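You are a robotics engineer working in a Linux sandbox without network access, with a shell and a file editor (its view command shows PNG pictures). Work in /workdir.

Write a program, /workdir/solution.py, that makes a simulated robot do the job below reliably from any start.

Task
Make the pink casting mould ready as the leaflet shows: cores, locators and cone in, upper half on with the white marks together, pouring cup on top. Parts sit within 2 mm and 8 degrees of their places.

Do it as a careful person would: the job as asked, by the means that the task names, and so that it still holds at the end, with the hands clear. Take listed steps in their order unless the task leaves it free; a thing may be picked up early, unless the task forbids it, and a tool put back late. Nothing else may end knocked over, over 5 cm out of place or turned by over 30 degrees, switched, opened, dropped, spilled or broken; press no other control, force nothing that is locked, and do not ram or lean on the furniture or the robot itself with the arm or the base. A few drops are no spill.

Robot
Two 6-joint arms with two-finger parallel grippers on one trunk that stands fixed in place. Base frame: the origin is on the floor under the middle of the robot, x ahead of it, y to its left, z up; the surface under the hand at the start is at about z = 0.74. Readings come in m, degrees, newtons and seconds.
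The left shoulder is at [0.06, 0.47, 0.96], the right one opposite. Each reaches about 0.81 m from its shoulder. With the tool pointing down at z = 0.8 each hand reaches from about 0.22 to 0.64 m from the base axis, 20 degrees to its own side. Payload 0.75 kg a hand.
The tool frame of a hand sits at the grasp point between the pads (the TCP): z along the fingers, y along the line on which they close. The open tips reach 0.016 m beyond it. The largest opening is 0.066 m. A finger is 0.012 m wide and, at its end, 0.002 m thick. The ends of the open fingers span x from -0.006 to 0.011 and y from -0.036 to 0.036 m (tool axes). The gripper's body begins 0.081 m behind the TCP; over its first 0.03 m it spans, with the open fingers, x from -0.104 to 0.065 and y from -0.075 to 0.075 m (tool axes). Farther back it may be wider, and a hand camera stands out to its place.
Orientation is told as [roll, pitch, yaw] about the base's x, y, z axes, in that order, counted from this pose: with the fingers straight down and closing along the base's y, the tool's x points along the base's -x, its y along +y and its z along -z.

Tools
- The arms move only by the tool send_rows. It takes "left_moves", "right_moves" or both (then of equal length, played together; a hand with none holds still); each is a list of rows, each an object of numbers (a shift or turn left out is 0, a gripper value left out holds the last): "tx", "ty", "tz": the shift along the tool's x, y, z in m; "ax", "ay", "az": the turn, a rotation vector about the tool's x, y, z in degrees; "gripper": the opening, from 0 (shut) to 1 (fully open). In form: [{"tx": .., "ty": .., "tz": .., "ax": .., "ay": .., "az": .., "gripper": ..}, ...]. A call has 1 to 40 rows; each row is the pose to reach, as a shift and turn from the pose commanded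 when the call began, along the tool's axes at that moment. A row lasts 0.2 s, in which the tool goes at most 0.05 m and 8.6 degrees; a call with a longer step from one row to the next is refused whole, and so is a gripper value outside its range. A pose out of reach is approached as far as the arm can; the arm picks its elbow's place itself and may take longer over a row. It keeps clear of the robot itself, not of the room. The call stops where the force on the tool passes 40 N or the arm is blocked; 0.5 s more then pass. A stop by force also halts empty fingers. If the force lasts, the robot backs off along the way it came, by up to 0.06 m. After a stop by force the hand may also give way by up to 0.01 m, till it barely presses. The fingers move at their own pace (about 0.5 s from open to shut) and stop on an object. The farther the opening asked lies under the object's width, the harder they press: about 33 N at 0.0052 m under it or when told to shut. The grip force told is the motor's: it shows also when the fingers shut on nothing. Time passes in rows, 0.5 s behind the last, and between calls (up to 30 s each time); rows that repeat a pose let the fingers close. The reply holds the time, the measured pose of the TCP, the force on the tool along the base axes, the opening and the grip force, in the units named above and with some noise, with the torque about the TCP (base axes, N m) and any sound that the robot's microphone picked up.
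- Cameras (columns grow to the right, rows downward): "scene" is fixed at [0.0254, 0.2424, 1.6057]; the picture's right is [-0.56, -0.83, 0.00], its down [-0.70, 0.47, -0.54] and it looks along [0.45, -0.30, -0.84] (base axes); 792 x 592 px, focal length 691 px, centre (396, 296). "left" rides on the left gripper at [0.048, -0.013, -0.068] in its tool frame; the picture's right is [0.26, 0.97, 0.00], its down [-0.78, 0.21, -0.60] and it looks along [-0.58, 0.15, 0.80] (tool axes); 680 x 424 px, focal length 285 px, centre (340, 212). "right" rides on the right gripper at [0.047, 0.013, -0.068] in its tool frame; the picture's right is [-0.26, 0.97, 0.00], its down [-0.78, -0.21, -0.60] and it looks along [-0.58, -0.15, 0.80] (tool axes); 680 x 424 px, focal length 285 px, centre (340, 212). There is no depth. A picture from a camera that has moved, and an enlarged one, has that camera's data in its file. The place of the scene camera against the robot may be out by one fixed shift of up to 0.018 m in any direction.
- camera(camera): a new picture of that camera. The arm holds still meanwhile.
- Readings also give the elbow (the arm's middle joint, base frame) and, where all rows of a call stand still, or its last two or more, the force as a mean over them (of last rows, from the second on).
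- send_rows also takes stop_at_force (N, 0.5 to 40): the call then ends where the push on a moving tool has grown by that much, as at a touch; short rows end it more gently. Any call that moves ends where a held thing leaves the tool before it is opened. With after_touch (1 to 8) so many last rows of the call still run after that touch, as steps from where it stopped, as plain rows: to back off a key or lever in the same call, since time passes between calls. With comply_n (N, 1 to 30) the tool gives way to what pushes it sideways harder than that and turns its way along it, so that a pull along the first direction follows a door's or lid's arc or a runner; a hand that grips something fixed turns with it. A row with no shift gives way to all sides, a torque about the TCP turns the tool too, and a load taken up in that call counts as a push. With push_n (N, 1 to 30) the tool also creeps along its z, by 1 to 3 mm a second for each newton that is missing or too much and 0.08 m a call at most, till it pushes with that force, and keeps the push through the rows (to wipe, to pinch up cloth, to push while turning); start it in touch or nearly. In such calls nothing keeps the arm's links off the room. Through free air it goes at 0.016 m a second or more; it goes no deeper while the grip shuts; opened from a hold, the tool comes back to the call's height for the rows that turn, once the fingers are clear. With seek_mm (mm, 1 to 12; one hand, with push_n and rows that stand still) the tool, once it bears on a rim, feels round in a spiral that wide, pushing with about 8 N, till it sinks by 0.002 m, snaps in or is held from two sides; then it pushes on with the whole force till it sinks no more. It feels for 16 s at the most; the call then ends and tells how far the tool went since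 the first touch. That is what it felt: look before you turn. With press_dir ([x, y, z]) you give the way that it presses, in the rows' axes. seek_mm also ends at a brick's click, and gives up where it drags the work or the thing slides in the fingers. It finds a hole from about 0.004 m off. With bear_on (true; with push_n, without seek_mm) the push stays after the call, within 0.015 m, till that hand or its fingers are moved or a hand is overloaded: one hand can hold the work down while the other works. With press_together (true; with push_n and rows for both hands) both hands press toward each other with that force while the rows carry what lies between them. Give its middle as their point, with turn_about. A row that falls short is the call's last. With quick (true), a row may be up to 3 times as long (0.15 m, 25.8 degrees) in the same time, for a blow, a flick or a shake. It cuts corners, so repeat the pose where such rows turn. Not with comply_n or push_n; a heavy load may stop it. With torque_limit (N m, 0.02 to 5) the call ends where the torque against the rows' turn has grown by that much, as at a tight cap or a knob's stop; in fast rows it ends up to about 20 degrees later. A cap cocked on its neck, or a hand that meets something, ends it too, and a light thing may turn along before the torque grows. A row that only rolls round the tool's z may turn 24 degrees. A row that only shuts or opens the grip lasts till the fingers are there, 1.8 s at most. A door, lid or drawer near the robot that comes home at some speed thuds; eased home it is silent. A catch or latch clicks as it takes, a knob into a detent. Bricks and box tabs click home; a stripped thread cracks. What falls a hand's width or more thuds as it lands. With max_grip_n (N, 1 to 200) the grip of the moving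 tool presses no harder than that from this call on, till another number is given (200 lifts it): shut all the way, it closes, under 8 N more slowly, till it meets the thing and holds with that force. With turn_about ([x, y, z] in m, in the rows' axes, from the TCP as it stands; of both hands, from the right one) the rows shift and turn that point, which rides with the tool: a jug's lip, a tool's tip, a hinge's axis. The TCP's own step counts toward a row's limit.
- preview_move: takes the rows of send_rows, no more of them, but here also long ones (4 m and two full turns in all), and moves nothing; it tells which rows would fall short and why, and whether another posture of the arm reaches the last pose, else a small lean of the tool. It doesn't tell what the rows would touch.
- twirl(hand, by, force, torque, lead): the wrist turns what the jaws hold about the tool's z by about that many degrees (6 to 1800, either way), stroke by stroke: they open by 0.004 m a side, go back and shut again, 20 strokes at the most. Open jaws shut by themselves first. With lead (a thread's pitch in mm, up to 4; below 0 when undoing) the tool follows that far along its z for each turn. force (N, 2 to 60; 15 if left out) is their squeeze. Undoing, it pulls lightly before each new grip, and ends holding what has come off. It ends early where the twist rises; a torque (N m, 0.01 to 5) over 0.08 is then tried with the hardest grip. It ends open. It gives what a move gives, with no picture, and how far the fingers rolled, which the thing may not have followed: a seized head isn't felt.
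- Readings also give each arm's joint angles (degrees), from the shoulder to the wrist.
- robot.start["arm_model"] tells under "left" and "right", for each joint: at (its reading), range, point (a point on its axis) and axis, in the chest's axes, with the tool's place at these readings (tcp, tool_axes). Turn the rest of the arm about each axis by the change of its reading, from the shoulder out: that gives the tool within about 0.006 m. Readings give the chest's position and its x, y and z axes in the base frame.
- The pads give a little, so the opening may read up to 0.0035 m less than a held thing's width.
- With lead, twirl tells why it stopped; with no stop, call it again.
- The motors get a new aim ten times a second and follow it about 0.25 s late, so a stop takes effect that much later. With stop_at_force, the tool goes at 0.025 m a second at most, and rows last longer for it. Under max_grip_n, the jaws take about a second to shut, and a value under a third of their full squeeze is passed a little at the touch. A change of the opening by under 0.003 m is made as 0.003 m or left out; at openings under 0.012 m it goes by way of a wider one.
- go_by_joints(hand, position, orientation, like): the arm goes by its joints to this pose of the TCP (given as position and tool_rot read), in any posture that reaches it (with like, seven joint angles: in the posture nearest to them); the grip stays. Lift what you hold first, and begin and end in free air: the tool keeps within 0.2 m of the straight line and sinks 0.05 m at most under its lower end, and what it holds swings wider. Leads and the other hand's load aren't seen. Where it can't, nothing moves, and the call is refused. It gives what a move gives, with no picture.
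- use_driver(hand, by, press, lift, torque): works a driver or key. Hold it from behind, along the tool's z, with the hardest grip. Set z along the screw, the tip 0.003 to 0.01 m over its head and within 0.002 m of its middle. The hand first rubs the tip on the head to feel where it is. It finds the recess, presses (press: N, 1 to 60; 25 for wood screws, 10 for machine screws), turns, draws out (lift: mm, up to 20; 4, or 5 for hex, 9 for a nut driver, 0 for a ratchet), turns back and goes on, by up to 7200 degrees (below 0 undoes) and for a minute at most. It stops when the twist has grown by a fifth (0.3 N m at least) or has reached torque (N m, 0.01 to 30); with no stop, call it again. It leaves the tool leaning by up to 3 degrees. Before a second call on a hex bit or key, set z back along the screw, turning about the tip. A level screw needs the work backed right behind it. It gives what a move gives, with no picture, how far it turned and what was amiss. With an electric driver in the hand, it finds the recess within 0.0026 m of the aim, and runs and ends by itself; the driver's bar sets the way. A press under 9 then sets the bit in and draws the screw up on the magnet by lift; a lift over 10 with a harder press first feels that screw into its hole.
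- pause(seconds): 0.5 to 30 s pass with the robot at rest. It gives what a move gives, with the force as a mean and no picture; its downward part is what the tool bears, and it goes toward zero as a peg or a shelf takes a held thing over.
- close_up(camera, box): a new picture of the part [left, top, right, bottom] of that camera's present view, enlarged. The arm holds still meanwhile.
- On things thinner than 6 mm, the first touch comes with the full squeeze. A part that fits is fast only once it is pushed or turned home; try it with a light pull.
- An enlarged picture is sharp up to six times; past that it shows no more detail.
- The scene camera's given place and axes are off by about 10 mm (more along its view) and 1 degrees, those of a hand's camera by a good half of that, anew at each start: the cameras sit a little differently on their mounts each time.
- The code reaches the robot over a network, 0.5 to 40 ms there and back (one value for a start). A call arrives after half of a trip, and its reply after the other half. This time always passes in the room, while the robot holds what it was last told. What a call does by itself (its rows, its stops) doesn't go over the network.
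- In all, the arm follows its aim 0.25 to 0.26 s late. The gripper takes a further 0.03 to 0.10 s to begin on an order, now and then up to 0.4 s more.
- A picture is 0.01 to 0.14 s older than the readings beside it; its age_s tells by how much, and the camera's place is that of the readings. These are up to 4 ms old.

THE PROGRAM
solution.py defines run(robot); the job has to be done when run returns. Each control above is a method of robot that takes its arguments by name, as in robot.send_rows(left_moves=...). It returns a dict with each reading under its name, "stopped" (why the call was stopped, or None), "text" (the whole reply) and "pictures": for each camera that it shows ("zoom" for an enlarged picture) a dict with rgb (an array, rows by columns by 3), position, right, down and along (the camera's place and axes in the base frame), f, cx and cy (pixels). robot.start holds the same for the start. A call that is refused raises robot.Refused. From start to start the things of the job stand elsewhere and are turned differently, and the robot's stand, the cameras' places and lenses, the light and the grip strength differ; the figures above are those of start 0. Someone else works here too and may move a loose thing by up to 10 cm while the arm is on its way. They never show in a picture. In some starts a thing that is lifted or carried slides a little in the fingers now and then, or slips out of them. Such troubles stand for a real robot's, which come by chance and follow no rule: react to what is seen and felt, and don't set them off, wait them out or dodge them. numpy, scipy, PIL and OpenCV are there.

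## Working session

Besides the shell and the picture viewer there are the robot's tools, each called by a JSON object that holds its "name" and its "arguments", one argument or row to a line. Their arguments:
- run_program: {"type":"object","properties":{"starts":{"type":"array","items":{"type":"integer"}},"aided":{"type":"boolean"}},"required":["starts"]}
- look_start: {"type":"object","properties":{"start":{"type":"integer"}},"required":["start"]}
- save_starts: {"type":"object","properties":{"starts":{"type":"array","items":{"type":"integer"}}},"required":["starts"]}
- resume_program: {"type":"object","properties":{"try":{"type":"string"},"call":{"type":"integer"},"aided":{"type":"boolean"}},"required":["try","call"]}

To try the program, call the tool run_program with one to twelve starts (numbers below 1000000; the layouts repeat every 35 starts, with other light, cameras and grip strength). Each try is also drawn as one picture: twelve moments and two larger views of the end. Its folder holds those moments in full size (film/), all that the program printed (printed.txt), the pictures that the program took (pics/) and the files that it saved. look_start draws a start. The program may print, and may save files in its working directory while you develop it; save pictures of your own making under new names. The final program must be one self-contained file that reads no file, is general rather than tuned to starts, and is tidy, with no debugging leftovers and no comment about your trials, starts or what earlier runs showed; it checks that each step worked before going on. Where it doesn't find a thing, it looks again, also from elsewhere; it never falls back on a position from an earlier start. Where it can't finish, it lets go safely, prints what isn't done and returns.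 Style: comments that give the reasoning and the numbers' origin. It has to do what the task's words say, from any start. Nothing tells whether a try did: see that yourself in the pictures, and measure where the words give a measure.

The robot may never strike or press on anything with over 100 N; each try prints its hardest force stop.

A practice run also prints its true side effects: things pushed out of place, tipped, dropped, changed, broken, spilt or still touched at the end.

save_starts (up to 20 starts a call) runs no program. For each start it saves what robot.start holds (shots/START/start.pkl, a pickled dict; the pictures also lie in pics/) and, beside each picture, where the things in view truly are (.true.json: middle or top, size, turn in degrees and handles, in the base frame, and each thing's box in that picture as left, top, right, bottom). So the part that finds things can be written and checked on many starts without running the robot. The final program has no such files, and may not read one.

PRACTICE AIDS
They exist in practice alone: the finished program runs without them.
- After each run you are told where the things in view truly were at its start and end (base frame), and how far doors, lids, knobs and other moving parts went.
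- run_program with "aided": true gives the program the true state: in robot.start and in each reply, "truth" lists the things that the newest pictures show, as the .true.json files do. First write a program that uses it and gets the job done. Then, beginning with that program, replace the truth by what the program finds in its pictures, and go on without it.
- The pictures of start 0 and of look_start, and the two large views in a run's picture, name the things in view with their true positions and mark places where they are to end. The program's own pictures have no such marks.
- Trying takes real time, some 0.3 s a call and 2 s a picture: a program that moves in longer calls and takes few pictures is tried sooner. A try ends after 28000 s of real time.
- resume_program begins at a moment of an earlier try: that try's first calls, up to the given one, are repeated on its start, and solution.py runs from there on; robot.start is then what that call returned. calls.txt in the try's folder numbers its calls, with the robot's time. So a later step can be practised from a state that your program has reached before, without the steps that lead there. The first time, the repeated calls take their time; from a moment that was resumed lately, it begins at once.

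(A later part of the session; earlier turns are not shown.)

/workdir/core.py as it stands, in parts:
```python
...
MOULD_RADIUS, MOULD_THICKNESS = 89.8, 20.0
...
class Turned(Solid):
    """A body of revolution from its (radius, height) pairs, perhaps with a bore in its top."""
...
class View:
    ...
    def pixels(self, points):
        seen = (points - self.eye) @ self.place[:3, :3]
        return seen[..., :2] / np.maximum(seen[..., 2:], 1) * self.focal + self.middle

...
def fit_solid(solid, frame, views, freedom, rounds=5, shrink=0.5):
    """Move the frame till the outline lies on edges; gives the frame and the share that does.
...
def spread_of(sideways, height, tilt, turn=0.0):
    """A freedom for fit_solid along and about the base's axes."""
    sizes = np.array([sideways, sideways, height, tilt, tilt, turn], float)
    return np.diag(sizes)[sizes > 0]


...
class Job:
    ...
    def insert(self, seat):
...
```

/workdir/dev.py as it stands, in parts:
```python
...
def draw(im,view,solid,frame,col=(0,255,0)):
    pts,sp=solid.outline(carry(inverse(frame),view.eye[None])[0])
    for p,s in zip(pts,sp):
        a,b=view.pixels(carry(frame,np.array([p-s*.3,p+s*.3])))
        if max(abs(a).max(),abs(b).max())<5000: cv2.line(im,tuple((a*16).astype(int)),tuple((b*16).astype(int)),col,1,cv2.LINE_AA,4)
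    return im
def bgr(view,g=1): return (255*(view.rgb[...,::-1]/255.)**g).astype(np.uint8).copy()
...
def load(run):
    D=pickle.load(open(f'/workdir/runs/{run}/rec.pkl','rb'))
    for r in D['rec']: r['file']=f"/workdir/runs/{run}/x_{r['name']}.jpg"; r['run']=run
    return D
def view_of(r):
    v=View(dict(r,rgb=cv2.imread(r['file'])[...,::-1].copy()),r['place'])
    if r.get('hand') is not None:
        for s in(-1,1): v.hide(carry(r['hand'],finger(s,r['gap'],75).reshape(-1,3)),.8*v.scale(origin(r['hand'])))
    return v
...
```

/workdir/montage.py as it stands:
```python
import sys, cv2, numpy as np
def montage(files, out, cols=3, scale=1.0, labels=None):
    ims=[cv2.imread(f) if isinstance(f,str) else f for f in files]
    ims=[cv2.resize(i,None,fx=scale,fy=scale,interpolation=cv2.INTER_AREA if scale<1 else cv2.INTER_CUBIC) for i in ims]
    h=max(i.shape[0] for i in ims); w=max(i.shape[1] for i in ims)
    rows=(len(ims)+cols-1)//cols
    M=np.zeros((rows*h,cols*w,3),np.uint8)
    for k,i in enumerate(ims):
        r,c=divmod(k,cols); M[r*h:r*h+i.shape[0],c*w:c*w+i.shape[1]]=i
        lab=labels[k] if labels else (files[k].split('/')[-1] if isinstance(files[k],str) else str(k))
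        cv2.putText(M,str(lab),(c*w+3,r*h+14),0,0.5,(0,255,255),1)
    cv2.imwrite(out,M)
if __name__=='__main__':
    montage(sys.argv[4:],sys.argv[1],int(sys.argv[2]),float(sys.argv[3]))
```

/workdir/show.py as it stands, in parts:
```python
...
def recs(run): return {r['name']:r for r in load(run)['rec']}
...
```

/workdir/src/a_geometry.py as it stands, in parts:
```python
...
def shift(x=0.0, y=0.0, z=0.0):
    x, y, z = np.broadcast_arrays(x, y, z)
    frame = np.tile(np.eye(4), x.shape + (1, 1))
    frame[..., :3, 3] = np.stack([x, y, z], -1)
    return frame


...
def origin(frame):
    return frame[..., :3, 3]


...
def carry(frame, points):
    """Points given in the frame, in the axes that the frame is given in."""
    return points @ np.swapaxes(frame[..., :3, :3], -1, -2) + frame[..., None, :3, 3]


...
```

```bash
cd /workdir && cat dev.py show.py; ls runs; ls runs/012_start3 | head -20; grep -v TEXT runs/012_start3/log.txt | sed -n '1,260p' | cut -c1-190
```

```text
from core import *
import pickle, glob, time, os
from montage import montage
np.set_printoptions(precision=2,suppress=True,linewidth=200)
def draw(im,view,solid,frame,col=(0,255,0)):
    pts,sp=solid.outline(carry(inverse(frame),view.eye[None])[0])
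    for p,s in zip(pts,sp):
        a,b=view.pixels(carry(frame,np.array([p-s*.3,p+s*.3])))
        if max(abs(a).max(),abs(b).max())<5000: cv2.line(im,tuple((a*16).astype(int)),tuple((b*16).astype(int)),col,1,cv2.LINE_AA,4)
    return im
def bgr(view,g=1): return (255*(view.rgb[...,::-1]/255.)**g).astype(np.uint8).copy()
def given_place(p):
    U,_,V=np.linalg.svd(np.array([p['right'],p['down'],p['along']]).T); return frame_of(np.array(p['position'])*1000,U@V)
def load(run):
    D=pickle.load(open(f'/workdir/runs/{run}/rec.pkl','rb'))
    for r in D['rec']: r['file']=f"/workdir/runs/{run}/x_{r['name']}.jpg"; r['run']=run
    return D
def view_of(r):
    v=View(dict(r,rgb=cv2.imread(r['file'])[...,::-1].copy()),r['place'])
    if r.get('hand') is not None:
        for s in(-1,1): v.hide(carry(r['hand'],finger(s,r['gap'],75).reshape(-1,3)),.8*v.scale(origin(r['hand'])))
    return v
RUNS=[os.path.basename(d) for d in sorted(glob.glob('/workdir/runs/009_*')+glob.glob('/workdir/runs/010_*'))]
def pairs(name=None):
    out=[]
    for run in RUNS:
        R=[r for r in load(run)['rec'] if 'thing' in r]
        for a,b in zip(R[::2],R[1::2]):
            if 'tilt' in a['thing'] and a['thing']['name'] in ([name] if name else ('drop core','round core','domed locator','spreader cone','upper mould half','pouring cup')): out.append((a,b))
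    return out
def crop(im,w=300,h=300): H,W=im.shape[:2]; return im[H//2-h//2:H//2+h//2,W//2-w//2:W//2+w//2]
def final_views(run,first='sm'):
    D=load(run); cal=Calibration(); cal.state=D['cal']; out=[]
    for r in D['rec']:
        if r['name'][0] in first:
            r['hand']=cal.hand(r['side'],r['angles']); r['place']=r['hand']@D['mounts'][r['side']]
            v=view_of(r); v.rec=r; out.append(v)
    return D,cal,out
"""show.py run n1 n2 ... : pictures with their fits"""
from dev import *
import sys
KIND={k.name:k for k in LEAFLET_ORDER}
def recs(run): return {r['name']:r for r in load(run)['rec']}
def pic(r,g=.8):
    v=view_of(r); im=bgr(v,g)
    for n,f in r['fits']: draw(im,v,KIND[n].solid,v.place@f)
    return im
if __name__=='__main__':
    R=recs(sys.argv[1]); N=[]
    for a in sys.argv[2:]:
        lo,hi=(a.split('-')*2)[:2]; N+=[n for n in R if int(lo)<=n<=int(hi)]
    c=2 if len(N)<=4 else 3 if len(N)<=9 else 4
    montage([pic(R[n]) for n in N],'v/m.png',c,{2:1,3:.8,4:.62}[c],[str(n) for n in N])
009_start20
009_start6
010_start0
010_start13
010_start16
010_start18
010_start2
010_start23
010_start31
010_start34
011_start18
011_start31
012_start2
012_start3
calls.txt
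film
film.png
log.txt
pics
printed.txt
rec.pkl
scene.pkl
solution.py
x_1007.jpg
x_1009.jpg
x_1011.jpg
x_1013.jpg
x_1015.jpg
x_1018.jpg
x_102.jpg
x_1021.jpg
x_1030.jpg
x_1032.jpg
x_1034.jpg
   0 restate right [0. 0. 0. 0. 0. 0.]
   1 restate left [0. 0. 0. 0. 0. 0.]
   3 mount right 0.84 [-1.   2.1 -5.4 -0.4 -0.6  0.6]
   4 mount left 0.98 [ 1.1 -1.9  1.3  0.5 -0.2 -0.6]
   7   learn right [ 0.   0.   0.6 -0.3 -0.2 -0. ] True
   9   learn right [-0.4 -0.3 -0.4  0.1 -0.3 -0.1] True
  12   learn right [-3.2 -0.8 -3.8 -0.   1.5 -0.1] True
  15   learn right [ 0.   0.6 -0.2  0.1  0.1 -0.1] True
  18   learn right [-0.1 -0.  -0.2  0.1  0.1 -0. ] True
  20   learn right [-0.1 -0.3 -0.3 -0.1  0.1  0.1] True
  25   learn left [-2.5 -1.3  0.7 -0.7  0.4  0.1] True
  28   learn left [ 0.1  2.  -1.1  0.6 -0.2 -0. ] True
  32   learn left [-0.2  0.   0.1 -0.  -0.1 -0. ] True
  34   learn left [ 0.5  0.1 -0.3  0.1 -0.1 -0. ] True
  37   learn left [-0.   0.  -0.2  0.1  0.   0.1] True
  37 survey 12 ()
  48   learn left [-0.1  0.1  0.4  0.1  0.  -0.1] True
  58   learn right [-0.4 -0.8  0.5 -0.1 -0.  -0.1] True
  71 examine [508. -88. 762.]
  76   recognise locator [509. -88. 761.] lean 2 0.67 TRUE [-0.5 -0.7  0.7] t0
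  76 examine [540.  -6. 762.]
  80   recognise cone [542.  -5. 752.] lean 4 0.51 TRUE [ 0.2 -0.1 -0. ] t0
  80 examine [538.  32. 762.]
  85   recognise round core [539.  34. 750.] lean 1 0.70 TRUE [-0.4 -0.4  0.6] t0
  85 examine [548. 196. 762.]
  92   recognise drop core [549. 197. 751.] lean 0 0.75 TRUE [ 1.8 -1.7 -0.2] t0
  92 examine [472. 218. 762.]
  97   recognise locator [471. 217. 762.] lean 1 0.81 TRUE [ 0.3 -0.1  0. ] t0
  97 examine [414. 332. 762.]
 102   recognise round core [416. 327. 762.] lean 1 0.65 TRUE [0.  0.2 0.8] t0
 102 examine [298. 330. 762.]
 107   recognise pouring cup [303. 316. 775.] lean 0 0.68 TRUE [ 0.2  0.  -0. ] t0
 107 examine [300. 234. 762.]
 112   recognise drop core [300. 235. 763.] lean 0 0.78 TRUE [-1.  -2.   0.4] t0
 112 examine [332. 164. 762.]
 117   recognise drop core [330. 162. 762.] lean 0 0.75 TRUE [1.8 0.3 0.8] t0
 117 examine [382. 162. 762.]
 122   recognise locator [381. 162. 762.] lean 0 0.94 TRUE [-0.  -0.1  0.4] t0
 122 examine [432. 160. 762.]
 126   recognise round core [433. 162. 762.] lean 0 0.78 TRUE [-0.1  0.1  0.6] t0
 126 examine [510. 254. 762.]
 131   recognise round core [509. 253. 762.] lean 0 0.60 TRUE [ 0.6 -0.2  1.1] t0
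 131 examine [272.  62. 762.]
 136   recognise drop core [270.  63. 751.] lean 1 0.78 TRUE [ 1.7 -1.3 -0.2] t0
 136 missing {}
 136 PICK cone [542.  -5. 752.] lean 0 right tilt 30 camdown roll 0 width 26.0 PINCH
 140   confirm cone 0.65 True [ 0.4  0.6 -0.3  0.   0.   0. ] TRUE [-0.2 -0.7  0.3] t0
 142   settle [ 0.6 -0.5  0.6] -> [ 0.6 -0.5  0.6  0.3 -0.  -0.4] 0
 144   gap 24.5
 144 ASIDE cone
 144 SET DOWN cone [330. -70. 764.] lean 0 tilt 30
 150   at [ 0.1  0.3 -0.   0.2  0.   0.2]
 150 LOSE cone [330. -70. 764.] lean 0
 150 examine [330.1 -69.8 764. ]
 155   recognise cone [331. -70. 763.] lean 1 0.85 TRUE [-0.2  0.   0.5] t0
 155 PICK cone [331. -70. 764.] lean 0 right tilt 10 camdown roll 0 width 26.0 
 157   confirm cone 0.94 True [ 0.1 -0.2  0.1  0.   0.   0. ] TRUE [-0.3  0.2 -0.1] t0
 159   settle [-0.5 -0.1  0.7] -> [-0.5 -0.1  0.7  0.2  0.3  0. ] 0
 161   gap 24.2
 162   held 0.99 0.99 [-0.6  0.1 -0.4  0.   0.   0. ] gap 24.2
 162 INSERT cone [ 0.  0. -6.] tilt 10 camdown
 165   learn right [ 0.   0.2 -0.4  0.1 -0.   0.1] True
 167   held 0.94 0.96 [ 0.2 -0.   0.9 -0.  -0.   0. ] gap 24.5
 168   learn right [ 0.1  0.5  0.   0.  -0.  -0.1] True
 169   settle [0.1 0.2 0.5] -> [ 0.1  0.2  0.5 -0.2  0.1  0. ] 0
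 171   held 0.58 0.90 [-0.1 -0.1  0.  -0.3 -5.2  0. ] gap 24.5
 171   down [ 0.2  1.   3.8  4.7 -1.5  0.2] [-1.3, -2.7, 10.6]
 173   held 0.92 0.93 [-0.   0.  -0.1 -0.   0.  -0. ] gap 24.5
 174   learn right [ 0.1  0.3 -0.2  0.   0.  -0. ] True
 178   settle [-1.5 -2.  -4.1] -> [-1.2 -1.2 -0.6 -0.2  0.3 -0. ] 3
 180   held 0.96 0.96 [ 0.1  0.  -0.1  0.   0.   0. ] gap 24.5
 180   down [-0.3 -0.3  0.2 -0.4  0.1 -0. ] [-0.7, -2.8, 5.2]
 184   learn right [-0.3 -0.3  0.1 -0.1  0.  -0.1] True
 184   seated cone True 1.00 1.00 1.3 1.6 TRUE [-0.2 -0.2  0. ] t0
 184 PICK drop core [270.  63. 751.] lean 0 left tilt 0 camdown roll 0 width 12.6 
 189   confirm drop core 0.74 True [-0.7 -0.1  1.9 -0.  -0.   0.4] TRUE [ 2.3 -1.3 -1.9] t0
 192   settle [-0.3  2.3  0.7] -> [-0.3 -0.7  0.3 -0.   0.  -0.4] 1
 194 STOPPED send_rows stopped in row 5 (left hand): the held thing left the tool; the commanded pose is now the measured one
 195 restate left [-0.  -1.4 -0.2  0.  -0.   0.2]
 196 LOSE drop core [270.  57. 762.] lean 1
 196 examine [269.8  56.7 762. ]
 201   recognise drop core [263.  61. 751.] lean 1 0.74 TRUE [ 1.8 -0.6  0.2] t0
 201 PICK drop core [263.  61. 751.] lean 0 left tilt 0 camup roll 0 width 12.6 
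 204   confirm drop core 0.72 True [-0.7  0.   2.   0.   0.  -1. ] TRUE [ 2.5 -0.6 -2. ] t0
 206   settle [ 0.5 -0.8  1.3] -> [ 0.5 -0.8  1.3 -0.2 -0.2  0.1] 0
 208   gap 11.5
 209   held 0.67 0.85 [-0.6 -0.2  1.6  1.3  0.4  0.4] gap 11.5
 209 INSERT drop core [ 36.8 -36.8 -10. ] tilt 1 camdown
 211   learn left [-0.6 -0.2 -0.   0.   0.1 -0.1] True
 213   held 0.81 0.79 [ 0.4 -0.1 -0.7  0.  -0.   0.1] gap 11.5
 214   learn left [-0.1 -0.3 -0.3 -0.   0.  -0.1] True
 216   settle [0.8 0.5 0.2] -> [ 0.2  0.3  0.3  0.4 -0.  -0.1] 1
 218   held 0.76 0.78 [-0.1  0.   0.2 -0.   0.  -0.5] gap 11.5
 218   down [-0.3  0.1  1.5  0.3  0.3  0.6] [-0.3, 0.8, 6.2]
 222   learn left [ 0.1 -0.2  0.6 -0.1 -0.  -0. ] True
 222   seated drop core True 0.62 0.62 1.8 3.0 TRUE [ 1.8 -2.   0. ] t0
 222 PICK drop core [330. 162. 763.] lean 0 left tilt 0 camup roll -0 width 12.6 
 225   confirm drop core 0.75 True [ 0.8  1.2  1.4  0.   0.  -2. ] TRUE [ 1.  -0.9 -1.4] t0
 227   settle [-0.6 -0.6  1. ] -> [-0.6 -0.6  1.  -0.1  0.1  0.2] 0
 229   gap 11.5
 230   held 0.52 0.66 [-0.2 -0.   0.7 -1.4  0.4 -0.6] gap 11.5
 230 INSERT drop core [ 36.8  36.8 -10. ] tilt 1 camdown
 232   learn left [-0.2 -0.1 -0.1 -0.1  0.1  0.2] True
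 234   held 0.63 0.64 [ 0.3 -0.  -0.3 -0.  -0.  -0.2] gap 11.5
 235   learn left [ 0.2 -0.3 -0.2 -0.   0.1 -0. ] True
 237   settle [-0.4  0.6 -0.3] -> [ 0.1  0.3 -0.6  0.2  0.  -0.1] 1
 239   held 0.62 0.64 [-0.8  0.1  1.   0.   0.1  2.1] gap 11.5
 239   down [ 0.2 -0.1  0.1 -0.1 -0.2 -2.2] [0.5, -0.2, 11.5]
 243   learn left [ 0.  -0.2 -0.1 -0.1  0.   0. ] True
 243   seated drop core True 0.68 0.69 0.9 1.6 TRUE [2.  1.6 0. ] t0
 243 PICK drop core [300. 235. 763.] lean 0 left tilt 0 camup roll 0 width 12.6 
 246   confirm drop core 0.62 True [ 0.1  0.7  0.3 -0.  -0.  -2.8] TRUE [-1.  -2.7 -0.3] t0
 248   settle [-0.7  0.1  0.9] -> [-0.7  0.1  0.9 -0.   0.1  0.1] 0
 250   gap 11.5
 251   held 0.51 0.45 [ 0.4 -0.2  0.7  0.   0.  -0.5] gap 11.5
 251 INSERT drop core [-36.8 -36.8 -10. ] tilt 0 camup
 253   learn left [ 0.3 -0.  -0.4  0.2 -0.2 -0. ] True
 255   held 0.46 0.55 [ 0.9  0.2 -1.3 -1.5  0.5 -2.5] gap 11.5
 256   learn left [-0.2  0.1  0.1  0.1 -0.1  0. ] True
 259   settle [-1.2 -0.7  1.1] -> [-0.  -0.  -0.6 -0.  -0.2  0. ] 2
 261   held 0.52 0.57 [-0.8  0.1  1.3  0.   0.   1.9] gap 11.5
 261   down [-0.3 -0.  -0.2 -0.3 -0.1 -1.9] [-2.2, 1.9, 4.3]
 265   learn left [-0.   0.1 -0.   0.1 -0.  -0.1] True
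 265   seated drop core True 0.44 0.46 1.3 4.4 TRUE [-1.8 -1.9  0. ] t0
 265 PICK drop core [549. 197. 751.] lean 0 left tilt 10 camup roll -0 width 14.4 
 268   confirm drop core 0.85 True [0.2 0.6 1.3 0.  0.  1.7] TRUE [ 1.6 -2.4 -1.3] t0
 270   settle [-0.5 -0.3  0.5] -> [-0.5 -0.3  0.5 -0.1 -0.   0.3] 0
 272   gap 11.5
 273   held 0.69 0.62 [-0.9  0.4 -2.2 -2.4 -0.  14. ] gap 11.5
 273 INSERT drop core [-36.8  36.8 -10. ] tilt 10 camup
 277   learn left [-0.3 -0.3  0.1 -0.1 -0.1  0. ] True
 279   held 0.63 0.75 [-0.4  0.1  0.9  0.6  0.6  0.2] gap 11.5
 280   learn left [ 0.4 -0.1  0.1 -0.1 -0.1  0. ] True
 284   settle [-0.5 -0.2 -0.6] -> [-0.9  1.  -1.5 -0.1 -0.  -0. ] 3
 286   held 0.53 0.69 [-1.3 -0.   0.1  0.2 -6.7 -1.2] gap 11.5
 286   down [ 1.1 -0.8  9.1  5.4  1.6  1.1] [-9.6, 9.5, 8.0]
 288   held 0.63 0.69 [ 0.1  0.1 -0.2 -0.8 -0.5  0.6] gap 11.5
 289   learn left [ 0.1 -0.2  0.  -0.  -0.1 -0. ] True
 292   settle [-0.   0.6  0.5] -> [ 0.2 -0.3  0.7 -0.  -0.   0.1] 2
 294   held 0.65 0.69 [-0.  -0.   0.   0.2  0.  -0.8] gap 11.5
 294   down [ 0.5 -0.2  0.2 -0.4 -0.3  1.1] [1.5, 0.2, 8.8]
 298   learn left [-0.2 -0.2 -0.  -0.1 -0.1  0. ] True
 298   seated drop core True 0.52 0.51 0.8 3.8 TRUE [-1.7  1.6  0. ] t0
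 298 PICK round core [539.  34. 751.] lean 0 left tilt 20 camdown roll -0 width 14.0 
 301   confirm round core 0.75 True [-0.4 -0.1  0.3  0.   0.   0. ] TRUE [ 0.  -0.4 -0.3] t0
 303   settle [-0.3  0.4 -0.7] -> [-0.3  0.4 -0.7  0.1  0.2  0.1] 0
 305   gap 12.7
 306   held 0.79 0.91 [ 1.   0.1  0.6 -0.   0.9 -0. ] gap 12.7
 306 INSERT round core [  0.  56. -10.] tilt 21 camdown
 308   learn left [-0.1 -0.2 -0.6 -0.   0.1 -0.1] True
 310   held 0.84 0.84 [ 0.2 -0.1 -0.2  0.   0.  -0. ] gap 12.7
 311   learn left [ 0.4 -0.3 -0.1 -0.1  0.1 -0.1] True
 312   settle [-0.1 -0.3 -0.4] -> [-0.1 -0.3 -0.4 -0.3 -0.1  0.3] 0
 314   held 0.41 0.98 [ 0.1  0.2  0.7  0.1  6.6 -0.1] gap 12.7
 314   down [ 1.1 -1.6  7.9  5.4  2.6  0.2] [-6.8, 7.5, 8.8]
 316   held 0.64 0.88 [ 1.  -0.3 -1.3  0.6  1.9 -0.3] gap 12.7
 317   learn left [ 0.2 -0.3 -0.1 -0.   0.1 -0. ] True
 319   settle [0.3 0.2 0.8] -> [ 0.   0.1  0.3 -0.1 -0.2 -0.1] 1
 321   held 0.96 0.97 [-0.1  0.   0.1 -0.  -0.   0. ] gap 12.7
 321   down [ 0.5 -0.3  2.  -0.1 -0.1 -0.1] [-4.2, 5.6, 4.8]
 325   learn left [ 0.1 -0.  -0.  -0.1 -0.   0.1] True
 325   seated round core True 0.78 0.77 1.4 2.1 TRUE [-0.1 -1.2  0. ] t0
 325 PICK round core [433. 162. 763.] lean 0 left tilt 0 camup roll -0 width 14.0 
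 327   confirm round core 0.85 True [-0.2  1.2  0.1  0.   0.   0. ] TRUE [ 0.1 -1.1 -0.1] t0
 329   settle [-0.2 -0.4  0.3] -> [-0.2 -0.4  0.3  0.  -0.1  0.1] 0
 331   gap 12.7
 332   held 0.65 0.92 [-0.7 -0.1  0.1  1.   0.7 -0. ] gap 12.7
 332 INSERT round core [ -0. -56. -10.] tilt 1 camdown
 334   learn left [ 0.2 -0.1 -0.1  0.1 -0.   0. ] True
 336   held 0.86 0.87 [-0.  0.  0.  0.  0.  0.] gap 12.7
 337   learn left [-0.2  0.2 -0.1  0.1  0.   0. ] True
 339   settle [ 0.6 -0.9  1.3] -> [-0.2 -0.  -0.5 -0.2 -0.2  0. ] 1
 341   held 0.80 0.81 [-0.1  0.1  0.2 -0.   0.  -0. ] gap 12.7
 341   down [ 0.4 -0.4 -0.6  0.   0.   0. ] [-3.7, 2.6, 1.8]
 345   learn left [ 0.   0.   0.   0.1 -0.1  0. ] True
 345   seated round core True 0.85 0.85 0.4 1.3 TRUE [-0.2 -1.2  0. ] t0
 345 PICK round core [509. 253. 763.] lean 0 left tilt 0 camup roll 0 width 14.0 
 347   confirm round core 0.77 True [ 0.6  0.3 -0.3  0.   0.   0. ] TRUE [-0.1 -0.4  0.3] t0
 350   settle [-1.6 -0.4 -0.9] -> [-0.  -0.8  0.3  0.  -0.1 -0. ] 1
 352   gap 12.200000000000001
 353   held 0.68 0.83 [-0.4  0.1  0.5  0.4  1.   0. ] gap 12.2
 353 INSERT round core [ 56.   0. -10.] tilt 1 camdown
 355   learn left [-0.1 -0.1 -0.1 -0.1 -0.   0.1] True
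 357   held 0.88 0.91 [ 0.1 -0.1 -0.1 -0.  -0.  -0. ] gap 12.2
 358   learn left [ 0.1  0.   0.2  0.   0.  -0. ] True
 360   settle [-0.9  0.5 -0. ] -> [-0.2  0.4  0.1 -0.1  0.  -0. ] 1
 362   held 0.89 0.91 [ 0.3 -0.2 -0.5 -0.  -0.  -0. ] gap 12.2
 362   down [ 1.  -1.6  8.3 -0.6 -0.4 -0. ] [-1.8, 4.7, 10.4]
 364   held 0.89 0.90 [-0.2  0.2  0.4  0.   0.  -0. ] gap 12.2
 365   learn left [ 0.1 -0.4 -0.1  0.1  0.1  0. ] True
 367   settle [0.7 0.1 2.6] -> [-0.2  0.2  0.2  0.1 -0.1 -0.1] 1
 369   held 0.92 0.92 [ 0.4 -0.2 -0.8  0.  -0.   0. ] gap 12.5
 369   down [ 1.  -0.6  8.9 -0.3 -0.4 -0.1] [-4.7, 7.3, 11.5]
 371   held 0.89 0.91 [-0.3  0.1  0.5  0.   0.  -0. ] gap 12.5
 372   learn left [ 0.  -0.2 -0.4  0.   0.1  0.1] True
 375   settle [-0.3 -0.  -0.9] -> [ 0.   0.2  0.7  0.2 -0.  -0. ] 2
 377   held 0.90 0.92 [ 0.1 -0.  -0.1 -0.  -0.  -0. ] gap 12.5
 377   down [ 0.9 -1.6  8.4 -0.2 -0.4 -0. ] [-1.8, 6.0, 12.1]
 379   held 0.83 0.92 [ 0.  -0.  -0.   0.5 -0.2 -0. ] gap 12.5
 380   learn left [ 0.2 -0.4 -0.1  0.   0.1  0.1] True
 384   settle [-0.8 -0.1  1.8] -> [-0.5  0.3 -0.1  0.4  0.1  0. ] 3
 386   held 0.89 0.89 [ 0.1 -0.  -0.1 -0.  -0.   0. ] gap 12.5
 386   down [ 0.5 -0.   0.6  0.2 -0.   0.1] [-1.3, 0.8, 2.7]
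 390   learn left [ 0.1 -0.2  0.3 -0.  -0.   0.1] True
 390   seated round core True 0.81 0.81 1.1 2.1 TRUE [-0.  -1.2  0. ] t0
 390 PICK round core [416. 327. 763.] lean 0 left tilt 10 camdown roll 0 width 14.0 
 393   confirm round core 0.75 True [-0.2  1.1 -0.4  0.   0.   0. ] TRUE [ 0.2 -0.8  0.4] t0
 395   settle [ 0.4 -0.9  0.4] -> [ 0.4 -0.9  0.4 -0.1 -0.1 -0.2] 0
 397   gap 12.200000000000001
 398   held 0.71 0.85 [-0.1  0.1 -0.1  0.2  1.2 -0. ] gap 12.2
 398 INSERT round core [-56.   0. -10.] tilt 11 camdown
 401   learn left [ 0.2  0.  -0.3  0.2 -0.2 -0.1] True
 403   held 0.92 0.93 [ 0.3 -0.1 -0.3 -0.  -0.  -0. ] gap 12.2
 404   learn left [ 0.6 -0.3 -0.   0.1 -0.1  0.1] True
 408   settle [-0.8  0.7 -0.7] -> [-0.3  0.4 -0.1  0.   0.1  0.1] 3
 410   held 0.92 0.92 [ 0.  -0.1 -0.  -0.   0.  -0. ] gap 12.2
 410   down [-0.1  0.3 -0.4  0.  -0.2 -0.1] [-2.3, 2.1, 1.8]
 414   learn left [ 0.3 -0.5  0.   0.  -0.1  0.1] True
 414   seated round core True 0.86 0.85 1.5 1.8 TRUE [-0.1 -1.1  0. ] t0
 414 PICK locator [509. -88. 762.] lean 0 right tilt 10 camdown roll 0 width 14.0 
 418   confirm locator 0.91 True [ 1.3 -0.2 -1.8  0.   0.   0. ] TRUE [-1.8 -0.5  1.8] t0
 422   settle [-0.2  0.8 -2.5] -> [-0.3  0.3 -1.4 -0.   0.1  0.2] 2
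 424   gap 12.200000000000001
 425   held 0.92 0.96 [ 0.9 -0.1 -1.3 -0.   0.   0. ] gap 12.2
 425 INSERT locator [72.4 26.3 -6. ] tilt 10 camdown
 427   learn right [-0.1 -1.3 -0.4  0.1  0.1  0.1] True
 429   held 0.86 0.86 [ 0.3  0.  -0.4 -0.   0.  -0. ] gap 12.2
 430   learn right [ 0.3 -0.3  0.3  0.2 -0.   0. ] True
 434   settle [-0.5  0.5 -1. ] -> [-0.3  0.8 -0.3  0.4  0.3  0.1] 3
 436   held 0.72 0.31 [-0.3 -0.1 -0.1  0.   0.   0. ] gap 12.2
 436   down [-0.2  1.6  5.7  0.5  0.2  0.1] [-3.0, -4.7, 10.7]
 438   held 0.75 0.75 [ 0.3  0.3 -0.1 -0.   0.   0. ] gap 12.2
 439   learn right [ 0.2 -0.2  0.5  0.   0.   0. ] True
 443   settle [-0.4 -0.3 -2.2] -> [-0.4 -0.3 -1.   0.1  0.4  0. ] 3
 445   held 0.85 0.85 [-2.5 -0.7  3.8  0.   0.  -0. ] gap 12.2
 445   down [ 1.3  2.6 -3.3  0.   0.3 -0.1] [-0.3, -2.1, 4.9]
 449   learn right [ 0.1 -0.   0.3  0.1  0.  -0. ] True
 449   seated locator False 0.99 0.99 3.4 6.1 TRUE [-0.4 -0.9  0. ] t0
 449 LOSE locator [338.   1. 776.] lean 0
 449 examine [337.8   1.  776.2]
 454   recognise locator [338.   2. 775.] lean 17 0.59 TRUE [-1.  -1.4  0.5] t0
 454 PICK locator [338.   2. 775.] lean 17 right tilt 7 camdown roll 0 width 14.0 
 457   confirm locator 0.70 True [ 5.6  1.1 -7.7 -3.2 -7.6 -2.9] TRUE [-5.3 -3.2  8.5] t0
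 461   settle [-2.3  2.2  7. ] -> [-1.8  2.9  6.5  0.3  0.4  0.6] 2
 463   gap 12.5
 464   held 0.44 0.46 [ 1.5 -0.9  2.3 -0.   0.  -0. ] gap 12.5
 464 INSERT locator [72.4 26.3 -6. ] tilt 10 camup
 466   learn right [-0.1  0.1 -0.   0.2  0.2 -0.3] True
 468   held 0.44 0.50 [ 1.1  0.9  1.8  1.9 -5.5  0.4] gap 12.5
 469   learn right [ 0.   0.2 -0.1  0.1  0.1 -0.2] True
 473   settle [-1.6 -0.4 -0.5] -> [0.2 1.  1.6 0.3 0.3 0.2] 3
 475   held 0.45 0.41 [ 1.5  0.  -4.3 -0.   0.  -0. ] gap 12.5
 475   down [-0.9  0.2  1.3  0.   0.2 -0. ] [1.5, 1.3, 1.4]
 479   learn right [ 0.2  0.4  1.   0.1 -0.1 -0.1] True
 479   seated locator True 0.33 0.39 1.3 10.7 TRUE [ 1.9 -2.9  2. ] t54
 479 PICK locator [381. 162. 762.] lean 0 left tilt 0 camup roll 0 width 14.0 
 483   confirm locator 0.96 True [ 0.2  1.3 -1.1  0.   0.   0. ] TRUE [-0.2 -1.4  1.1] t0
 486   settle [ 0.3 -1.6  1.5] -> [-0.2  0.2  0.1 -0.  -0.2  0.1] 1
 488   gap 12.5
 489   held 0.88 0.88 [ 0.   0.1 -1.5  0.  -0.   0. ] gap 12.5
```

View /workdir/start0/pics/000_scene.png

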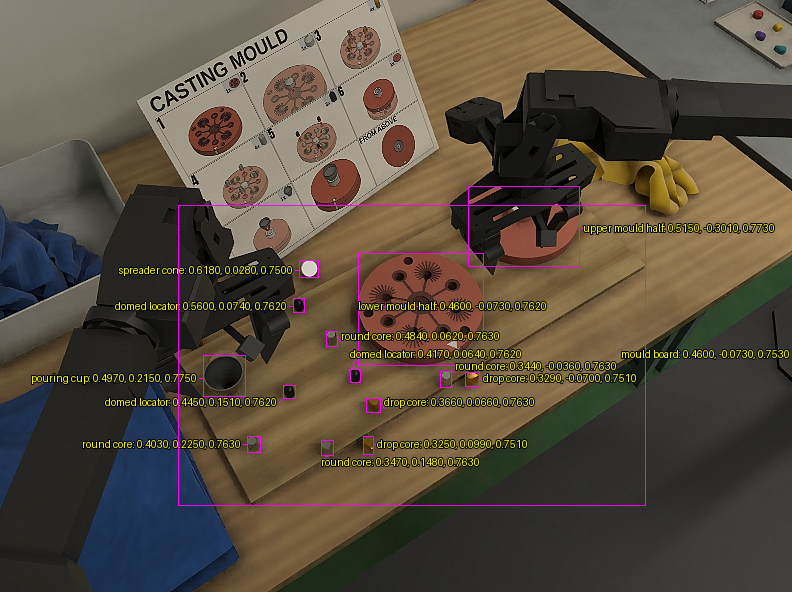

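```bash
cd /workdir && grep -v TEXT runs/012_start3/log.txt | grep -n "upper" | head -30 | cut -c1-200; grep -v TEXT runs/012_start3/log.txt | awk '$1>=655 && $1<=720' | cut -c1-200; sed -n '1,3p' runs/012_start3/calls.txt
```

```text
568: 928 PICK upper half [ 378. -193.  773.] lean 0 right tilt 10 camup roll -0 width 36.0 
569: 931   confirm upper half 0.60 True [ 0.7 -0.5 -1.   0.   0.   0. ] TRUE [-0.9  0.4  1. ] t0
571: 937 LOSE upper half [ 378. -193.  773.] lean 0
575: 950 PICK upper half [ 378. -193.  773.] lean 0 right tilt 10 camup roll -0 width 36.0 
576: 953   confirm upper half 0.60 True [-0.2 -0.  -0.4  0.   0.   0. ] TRUE [-0.9  0.6  0.4] t0
578: 960 LOSE upper half [ 378. -193.  773.] lean 0
582: 973 PICK upper half [ 379. -193.  773.] lean 0 right tilt 10 camup roll 0 width 36.0 
583: 976   confirm upper half 0.60 True [-0.1  0.2 -0.1  0.   0.   0. ] TRUE [-0.4  0.2  0.1] t0
585: 982 LOSE upper half [ 379. -193.  773.] lean 0
589: 995 PICK upper half [ 379. -193.  773.] lean 0 right tilt 10 camup roll 0 width 36.0 
590: 998   confirm upper half 0.60 True [ 0.3  0.3 -0.3  0.   0.   0. ] TRUE [-0.6  0.2  0.3] t0
592:1005 LOSE upper half [ 379. -193.  773.] lean 0
596:1018 PICK upper half [ 379. -193.  773.] lean 0 right tilt 10 camup roll -0 width 36.0 
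597:1021   confirm upper half 0.60 True [-0.2  0.3 -0.2  0.   0.   0. ] TRUE [-0.4  0.   0.2] t0
599:1028 LOSE upper half [ 379. -193.  773.] lean 0
603:1040 PICK upper half [ 379. -193.  773.] lean 0 right tilt 10 camup roll -0 width 36.0 
604:1042   confirm upper half 0.60 True [ 0.1  0.2 -0.5  0.   0.   0. ] TRUE [-0.6  0.9  0.4] t0
606:1048 LOSE upper half [ 379. -193.  773.] lean 0
610:1060 PICK upper half [ 379. -193.  773.] lean 0 right tilt 10 camup roll -0 width 36.0 
611:1062   confirm upper half 0.60 True [-0.1  0.1 -0.5  0.   0.   0. ] TRUE [-0.6  0.1  0.5] t0
613:1068 LOSE upper half [ 379. -193.  773.] lean 0
617:1081 PICK upper half [ 379. -193.  773.] lean 0 right tilt 10 camup roll -0 width 36.0 
618:1083   confirm upper half 0.60 True [-0.1  0.2 -0.5  0.   0.   0. ] TRUE [-0.7  0.8  0.5] t0
620:1089 LOSE upper half [ 379. -193.  773.] lean 0
624:1102 PICK upper half [ 379. -192.  773.] lean 0 right tilt 10 camup roll 0 width 36.0 
625:1105   confirm upper half 0.60 True [ 0.1 -0.3 -0.2  0.   0.   0. ] TRUE [-1.1  0.8  0.2] t0
627:1111 LOSE upper half [ 379. -192.  773.] lean 0
631:1123 PICK upper half [ 380. -192.  773.] lean 0 right tilt 10 camup roll -0 width 36.0 
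632:1125   confirm upper half 0.59 True [ 0.6  0.2 -0.4  0.   0.   0. ] TRUE [-1.9  0.4  0.4] t0
634:1132 LOSE upper half [ 380. -192.  773.] lean 0
 657   recognise locator [337.   2. 776.] lean 17 0.56 TRUE [ 0.2 -0.2  0.2] t0
 657 PICK locator [337.   2. 776.] lean 17 right tilt 7 camdown roll 0 width 14.0 
 659   confirm locator 0.71 True [-0.1 -0.8 -0.5 -5.6  0.8  3.6] TRUE [ 0.1 -0.3  0.5] t0
 661   settle [-0.1  0.4  0.6] -> [-0.1  0.4  0.6  0.1 -0.1 -0. ] 0
 663   gap 12.5
 664   held 0.49 0.88 [ 0.1 -0.2  0.7 -2.9 11.5 -0.4] gap 12.5
 664 INSERT locator [72.4 26.3 -6. ] tilt 3 camdown
 666   learn right [-0.2  0.7 -0.2 -0.1  0.   0. ] True
 668   held 0.78 0.77 [ 0.   0.   0.2  0.  -0.  -0. ] gap 12.5
 669   learn right [-0.2  0.6 -0.2 -0.1  0.1 -0. ] True
 673   settle [ 0.  -2.  -0.2] -> [ 0.6 -0.3  2.2 -0.1 -0.3  0.6] 3
 675   held 0.86 0.90 [ 0.8  0.3 -2.   0.   0.   0. ] gap 12.5
 675   down [ 0.1 -0.6  5.6  0.1 -0.3  0. ] [-1.1, -3.1, 7.7]
 677   held 0.65 0.86 [-0.7 -0.3  2.  -0.6  9.8 -0. ] gap 12.5
 678   learn right [ 0.1  0.4  0.4 -0.1  0.  -0. ] True
 680   settle [-0.1 -0.5  1. ] -> [-0.3 -0.2 -0.3  0.  -0.2  0.3] 1
 682   held 0.87 0.88 [-1.2 -0.3  2.1 -0.  -0.  -0. ] gap 12.5
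 682   down [ 1.2  2.2 -3.  -0.1 -0.1  0. ] [-2.2, -4.1, 0.7]
 686   learn right [ 0.2  0.1  0.1 -0.1 -0.1  0. ] True
 686   seated locator False 0.97 0.99 3.1 8.6 TRUE [0.7 1.1 0. ] t0
 686 LOSE locator [337.   1. 776.] lean 0
 686 examine [336.7   1.2 776. ]
 691   recognise locator [336.   3. 779.] lean 27 0.46 TRUE [ 1.4 -0.9 -3.4] t0
 691 PICK locator [336.   3. 779.] lean 27 left tilt 12 camdown roll 0 width 14.0 
 696   confirm locator 0.65 True [ 4.8 -1.7 -5.4  1.5 -5.5  5.7] TRUE [-2.2  1.4  2.3] t0
 700   settle [-1.3 -2.7  0.8] -> [-1.6 -0.8  0.7 -0.5  0.5  0.2] 2
 702   gap 12.7
 703   held 0.46 0.59 [ 4.   0.1  3.4 -3.  -7.7 -0.8] gap 12.7
 703 INSERT locator [72.4 26.3 -6. ] tilt 23 camup
 705   learn left [-0.6  0.8  0.   0.   0.2 -0.4] True
 707   held 0.65 0.55 [ 0.5 -0.3 -1.4 -0.  -0.   0. ] gap 12.7
 708   learn left [-0.1  0.8 -0.1 -0.2  0.2 -0.1] True
 711   settle [-0.4 -0.5 -0.2] -> [-0.1 -0.1 -0.7 -0.1  0.1 -0.2] 2
 713   held 0.52 0.50 [ 2.1 -1.1 -4.9  0.   0.  -0. ] gap 12.7
 713   down [ 0.1 -0.1  5.7  0.   0.1 -0. ] [-0.7, 2.5, 3.9]
 715   held 0.60 0.64 [-0.5 -0.2  1.2 -0.  -0.   0. ] gap 12.7
 716   learn left [ 0.1  0.4  0.1 -0.2  0.2 -0.1] True
 719   settle [-0.8  1.2 -0.5] -> [ 0.4 -0.  -0.2 -0.3 -0.2  0.4] 2
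1 0.8 s go_by_joints
2 1.5 s go_by_joints
3 1.5 s close_up
```

```bash
cd /workdir && awk '$1>=928 && $1<=940' runs/012_start3/log.txt | cut -c1-400; sed -n '928,940p' runs/012_start3/calls.txt; python - <<'E'
from dev import *
D=load('012_start3')
for m in D['moves']:
    if 929<=m['n']<=938: print(m['n'],m['got']-m['goal'],m['force'])
print([ (r['name'],r['gap']) for r in D['rec'] if 920<r['name']<960])
for t in [r for r in D['rec'] if r['name']==931][0]['truth']: print(t)
E
python show.py 012_start3 931 940-950
```

```text
 928   learn right [-0.3 -1.  -0.1 -0.1 -0.1  0. ] True
 928   seated cone True 0.85 0.85 0.5 0.4 TRUE [-0.2  0.   0. ] t0
 928   seated drop core True 0.52 0.52 0.9 1.3 TRUE [1.8 2.6 0. ] t0
 928   seated drop core True 0.36 0.36 1.4 3.2 TRUE [-1.2 -1.6  0. ] t0
 928   seated drop core True 0.49 0.49 1.3 1.6 TRUE [-1.7  2.   0. ] t0
 928   seated round core True 0.68 0.69 0.8 1.6 TRUE [-0.9  0.   0. ] t0
 928   seated round core True 0.65 0.66 0.6 0.8 TRUE [0.5 0.  0. ] t0
 928   seated round core True 0.74 0.74 0.3 0.3 TRUE [-0.2  0.7  0. ] t0
 928   seated round core True 0.62 0.63 0.7 0.9 TRUE [-0.2  0.3  0. ] t0
 928   seated locator True 0.89 0.89 1.2 1.1 TRUE [ 0.1 -0.2  0. ] t0
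 928   seated locator True 0.88 0.89 1.2 1.4 TRUE [-0.4 -0.3  0. ] t0
 928   seated drop core True 0.49 0.49 1.4 1.6 TRUE [ 1.4 -1.   0. ] t0
 928   seated locator True 0.89 0.90 1.2 1.6 TRUE [0.3 0.9 0. ] t0
 928 PICK upper half [ 378. -193.  773.] lean 0 right tilt 10 camup roll -0 width 36.0 
 931   confirm upper half 0.60 True [ 0.7 -0.5 -1.   0.   0.   0. ] TRUE [-0.9  0.4  1. ] t0
 933   settle [ 0.3 -0.6  1.5] -> [ 0.3 -0.6  1.5  0.  -0.3  0.1] 0
 937 LOSE upper half [ 378. -193.  773.] lean 0
 937 survey 4 ()
928 1233.5 s close_up
929 1238.3 s send_rows
930 1240.6 s send_rows
931 1240.6 s camera
932 1241.5 s send_rows
933 1243.7 s send_rows
934 1245.1 s send_rows
935 1246.0 s send_rows
936 1247.0 s send_rows
937 1248.7 s send_rows
938 1251.0 s send_rows
939 1251.1 s camera
940 1252.8 s send_rows
930 [-0.   -0.09 -0.13 -0.01  0.12  0.14] [4.9, 3.8, -1.5]
933 [-0.01 -0.35  0.25 -0.17 -0.19 -0.01] [1.3, 0.7, 1.6]
935 [0. 0. 0. 0. 0. 0.] [0.5, 0.6, 0.6]
937 [-0.04  0.25 -0.13  0.13  0.42 -0.2 ] [-0.5, -0.2, -3.5]
938 [ 0.05 -0.12  0.23 -0.01 -0.12  0.16] [-0.5, -0.2, -2.0]
[(923, 65.3), (925, 65.3), (928, 65.3), (931, 65.3), (939, 66.0), (941, 66.0), (943, 66.0), (945, 66.0), (947, 66.0), (950, 66.0), (953, 66.0)]
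{'name': 'lower mould half', 'centre': [0.41, 0.027, 0.762], 'size': [0.179, 0.179, 0.02], 'yaw': -91.0, 'tilt': 0, 'foot_top_z': [0.752, 0.772]}
{'name': 'drop core', 'centre': [0.375, -0.007, 0.773], 'size': [0.013, 0.018, 0.022], 'yaw': -46.0, 'tilt': 0, 'foot_top_z': [0.762, 0.784]}
{'name': 'drop core', 'centre': [0.445, -0.008, 0.773], 'size': [0.013, 0.018, 0.022], 'yaw': 44.0, 'tilt': 0, 'foot_top_z': [0.762, 0.784]}
{'name': 'drop core', 'centre': [0.446, 0.062, 0.773], 'size': [0.013, 0.018, 0.022], 'yaw': 135.0, 'tilt': 0, 'foot_top_z': [0.762, 0.784]}
{'name': 'drop core', 'centre': [0.375, 0.063, 0.773], 'size': [0.013, 0.018, 0.022], 'yaw': -135.0, 'tilt': 0, 'foot_top_z': [0.762, 0.784]}
{'name': 'round core', 'centre': [0.409, -0.029, 0.773], 'size': [0.014, 0.014, 0.022], 'yaw': 103.0, 'tilt': 0, 'foot_top_z': [0.762, 0.784]}
{'name': 'round core', 'centre': [0.466, 0.027, 0.773], 'size': [0.014, 0.014, 0.022], 'yaw': -4.0, 'tilt': 0, 'foot_top_z': [0.762, 0.784]}
{'name': 'round core', 'centre': [0.354, 0.028, 0.773], 'size': [0.014, 0.014, 0.022], 'yaw': -155.0, 'tilt': 0, 'foot_top_z': [0.762, 0.784]}
{'name': 'round core', 'centre': [0.411, 0.083, 0.773], 'size': [0.014, 0.014, 0.022], 'yaw': -104.0, 'tilt': 0, 'foot_top_z': [0.762, 0.784]}
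{'name': 'domed locator', 'centre': [0.482, 0.0, 0.776], 'size': [0.014, 0.014, 0.02], 'yaw': -124.0, 'tilt': 0, 'foot_top_z': [0.766, 0.786]}
{'name': 'domed locator', 'centre': [0.437, 0.099, 0.776], 'size': [0.014, 0.014, 0.02], 'yaw': -82.0, 'tilt': 0, 'foot_top_z': [0.766, 0.786]}
{'name': 'domed locator', 'centre': [0.338, 0.002, 0.776], 'size': [0.014, 0.014, 0.02], 'yaw': 111.0, 'tilt': 0, 'foot_top_z': [0.766, 0.786]}
{'name': 'spreader cone', 'centre': [0.41, 0.027, 0.778], 'size': [0.026, 0.026, 0.024], 'yaw': 43.0, 'tilt': 0, 'foot_top_z': [0.766, 0.79]}
{'name': 'upper mould half', 'centre': [0.378, -0.193, 0.773], 'size': [0.179, 0.179, 0.042], 'yaw': 9.0, 'tilt': 0, 'foot_top_z': [0.752, 0.794]}
{'name': 'pouring cup', 'centre': [0.304, 0.316, 0.775], 'size': [0.052, 0.052, 0.046], 'yaw': -111.0, 'tilt': 0, 'foot_top_z': [0.752, 0.798]}
{'name': 'mould board', 'centre': [0.41, 0.027, 0.753], 'size': [0.67, 0.24, 0.026], 'yaw': -90.0, 'tilt': 0, 'foot_top_z': [0.74, 0.766]}
```

View /workdir/v/m.png

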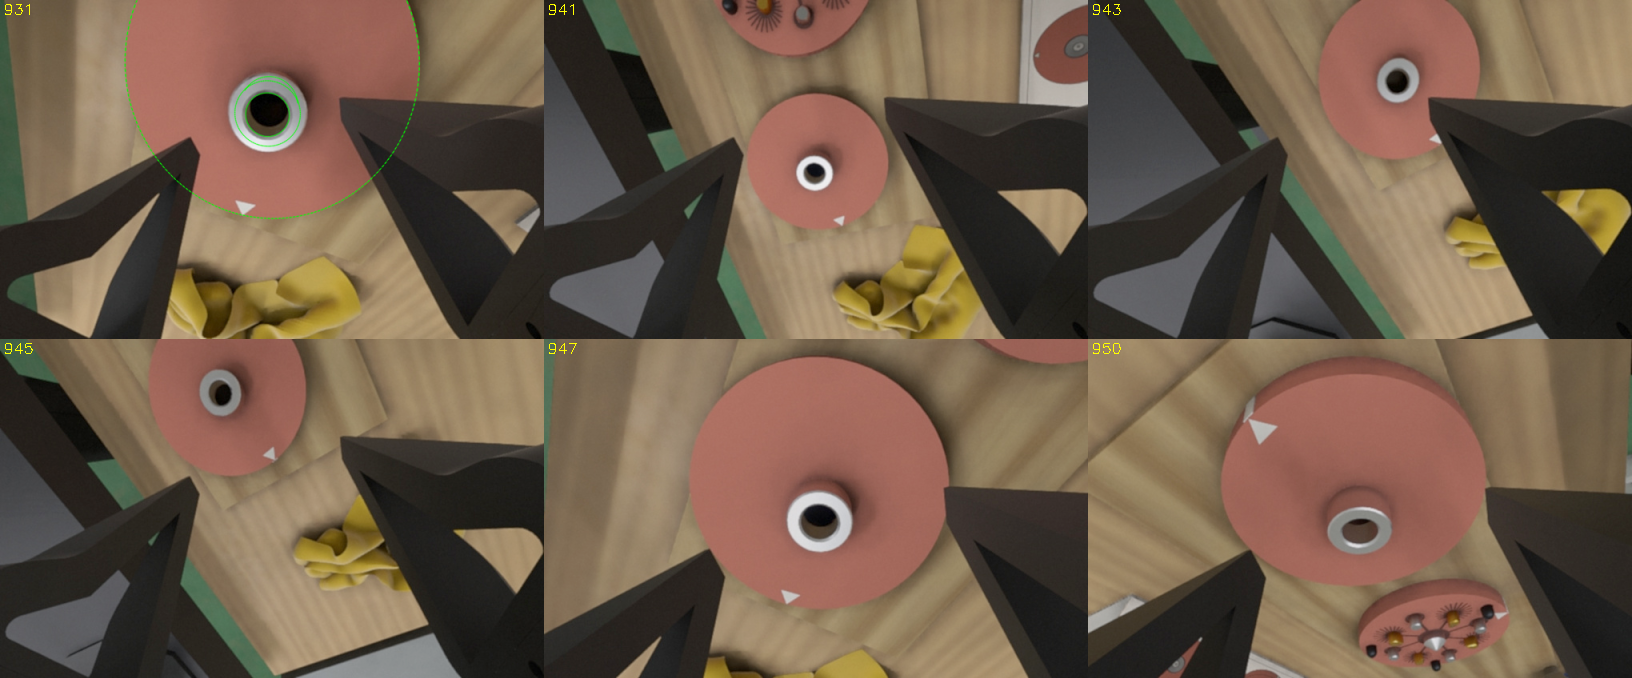

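```bash
cd /workdir && cat > exp/up1.py <<'E'
import sys; sys.path.insert(0,'/workdir')
from show import *
R=recs('012_start3')
N=[n for n in R if n>940 and n<1200]
for n in N: print(n,round(R[n]['f']),R[n]['fits'] and R[n]['fits'][0][0],end='; ')
up=shift(378,-193,752)
ims=[]
for n in [947,950,970,973]:
    if n not in R: continue
    v=view_of(R[n])
    disc=Turned([(MOULD_RADIUS,0),(MOULD_RADIUS,20)])
    f,s=fit_solid(disc,up,[v],spread_of(2,1,0),6,.6); print(n,origin(f),s)
    im=bgr(v); draw(im,v,Turned([(19,20),(19,39),(21.5,39.01),(21.5,42)],12.5),f)
    c=v.pixels(carry(f,np.array([[0,0,32.]])))[0].astype(int); 
    ims.append(cv2.resize(bgr(v)[max(c[1]-70,0):c[1]+70,c[0]-80:c[0]+80],None,fx=4,fy=4,interpolation=cv2.INTER_CUBIC))
    ims.append(cv2.resize(im[max(c[1]-70,0):c[1]+70,c[0]-80:c[0]+80],None,fx=4,fy=4,interpolation=cv2.INTER_CUBIC))
montage(ims[:4],'v/m.png',2,1,['']*4)
E
python exp/up1.py
```

```text
941 285 []; 943 285 []; 945 285 []; 947 444 []; 950 445 []; 953 285 upper half; 962 285 []; 964 285 []; 966 285 []; 968 285 []; 970 445 []; 973 447 []; 976 285 upper half; 984 285 []; 986 285 []; 988 285 []; 990 285 []; 992 441 []; 995 446 []; 998 285 upper half; 1007 285 []; 1009 285 []; 1011 285 []; 1013 285 []; 1015 444 []; 1018 446 []; 1021 285 upper half; 1030 285 []; 1032 285 []; 1034 285 []; 1036 285 []; 1038 445 []; 1040 445 []; 1042 285 upper half; 1050 285 []; 1052 285 []; 1054 285 []; 1056 285 []; 1058 444 []; 1060 444 []; 1062 285 upper half; 1070 285 []; 1072 285 []; 1074 285 []; 1076 285 []; 1078 442 []; 1081 444 []; 1083 285 upper half; 1091 285 []; 1093 285 []; 1095 285 []; 1097 285 []; 1099 444 []; 1102 446 []; 1105 285 upper half; 1113 285 []; 1115 285 []; 1117 285 []; 1119 285 []; 1121 444 []; 1123 445 []; 1125 285 upper half; 1134 285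 []; 1136 285 []; 1138 285 []; 1140 285 []; 1142 442 []; 1145 445 []; 1147 285 upper half; 1155 285 []; 1157 285 []; 1159 285 []; 1161 285 []; 1163 445 []; 1166 444 []; 1169 285 upper half; 1178 285 []; 1180 285 []; 1182 285 []; 1184 285 []; 1186 446 []; 1189 442 []; 1192 285 upper half; 947 [ 378.9  -193.4   752.13] 0.8580775059417577
950 [ 378.23 -193.69  752.21] 0.8948075090748842
970 [ 379.42 -193.2   752.24] 0.8819018848679895
973 [ 378.5  -193.29  752.11] 0.862691136575073
```

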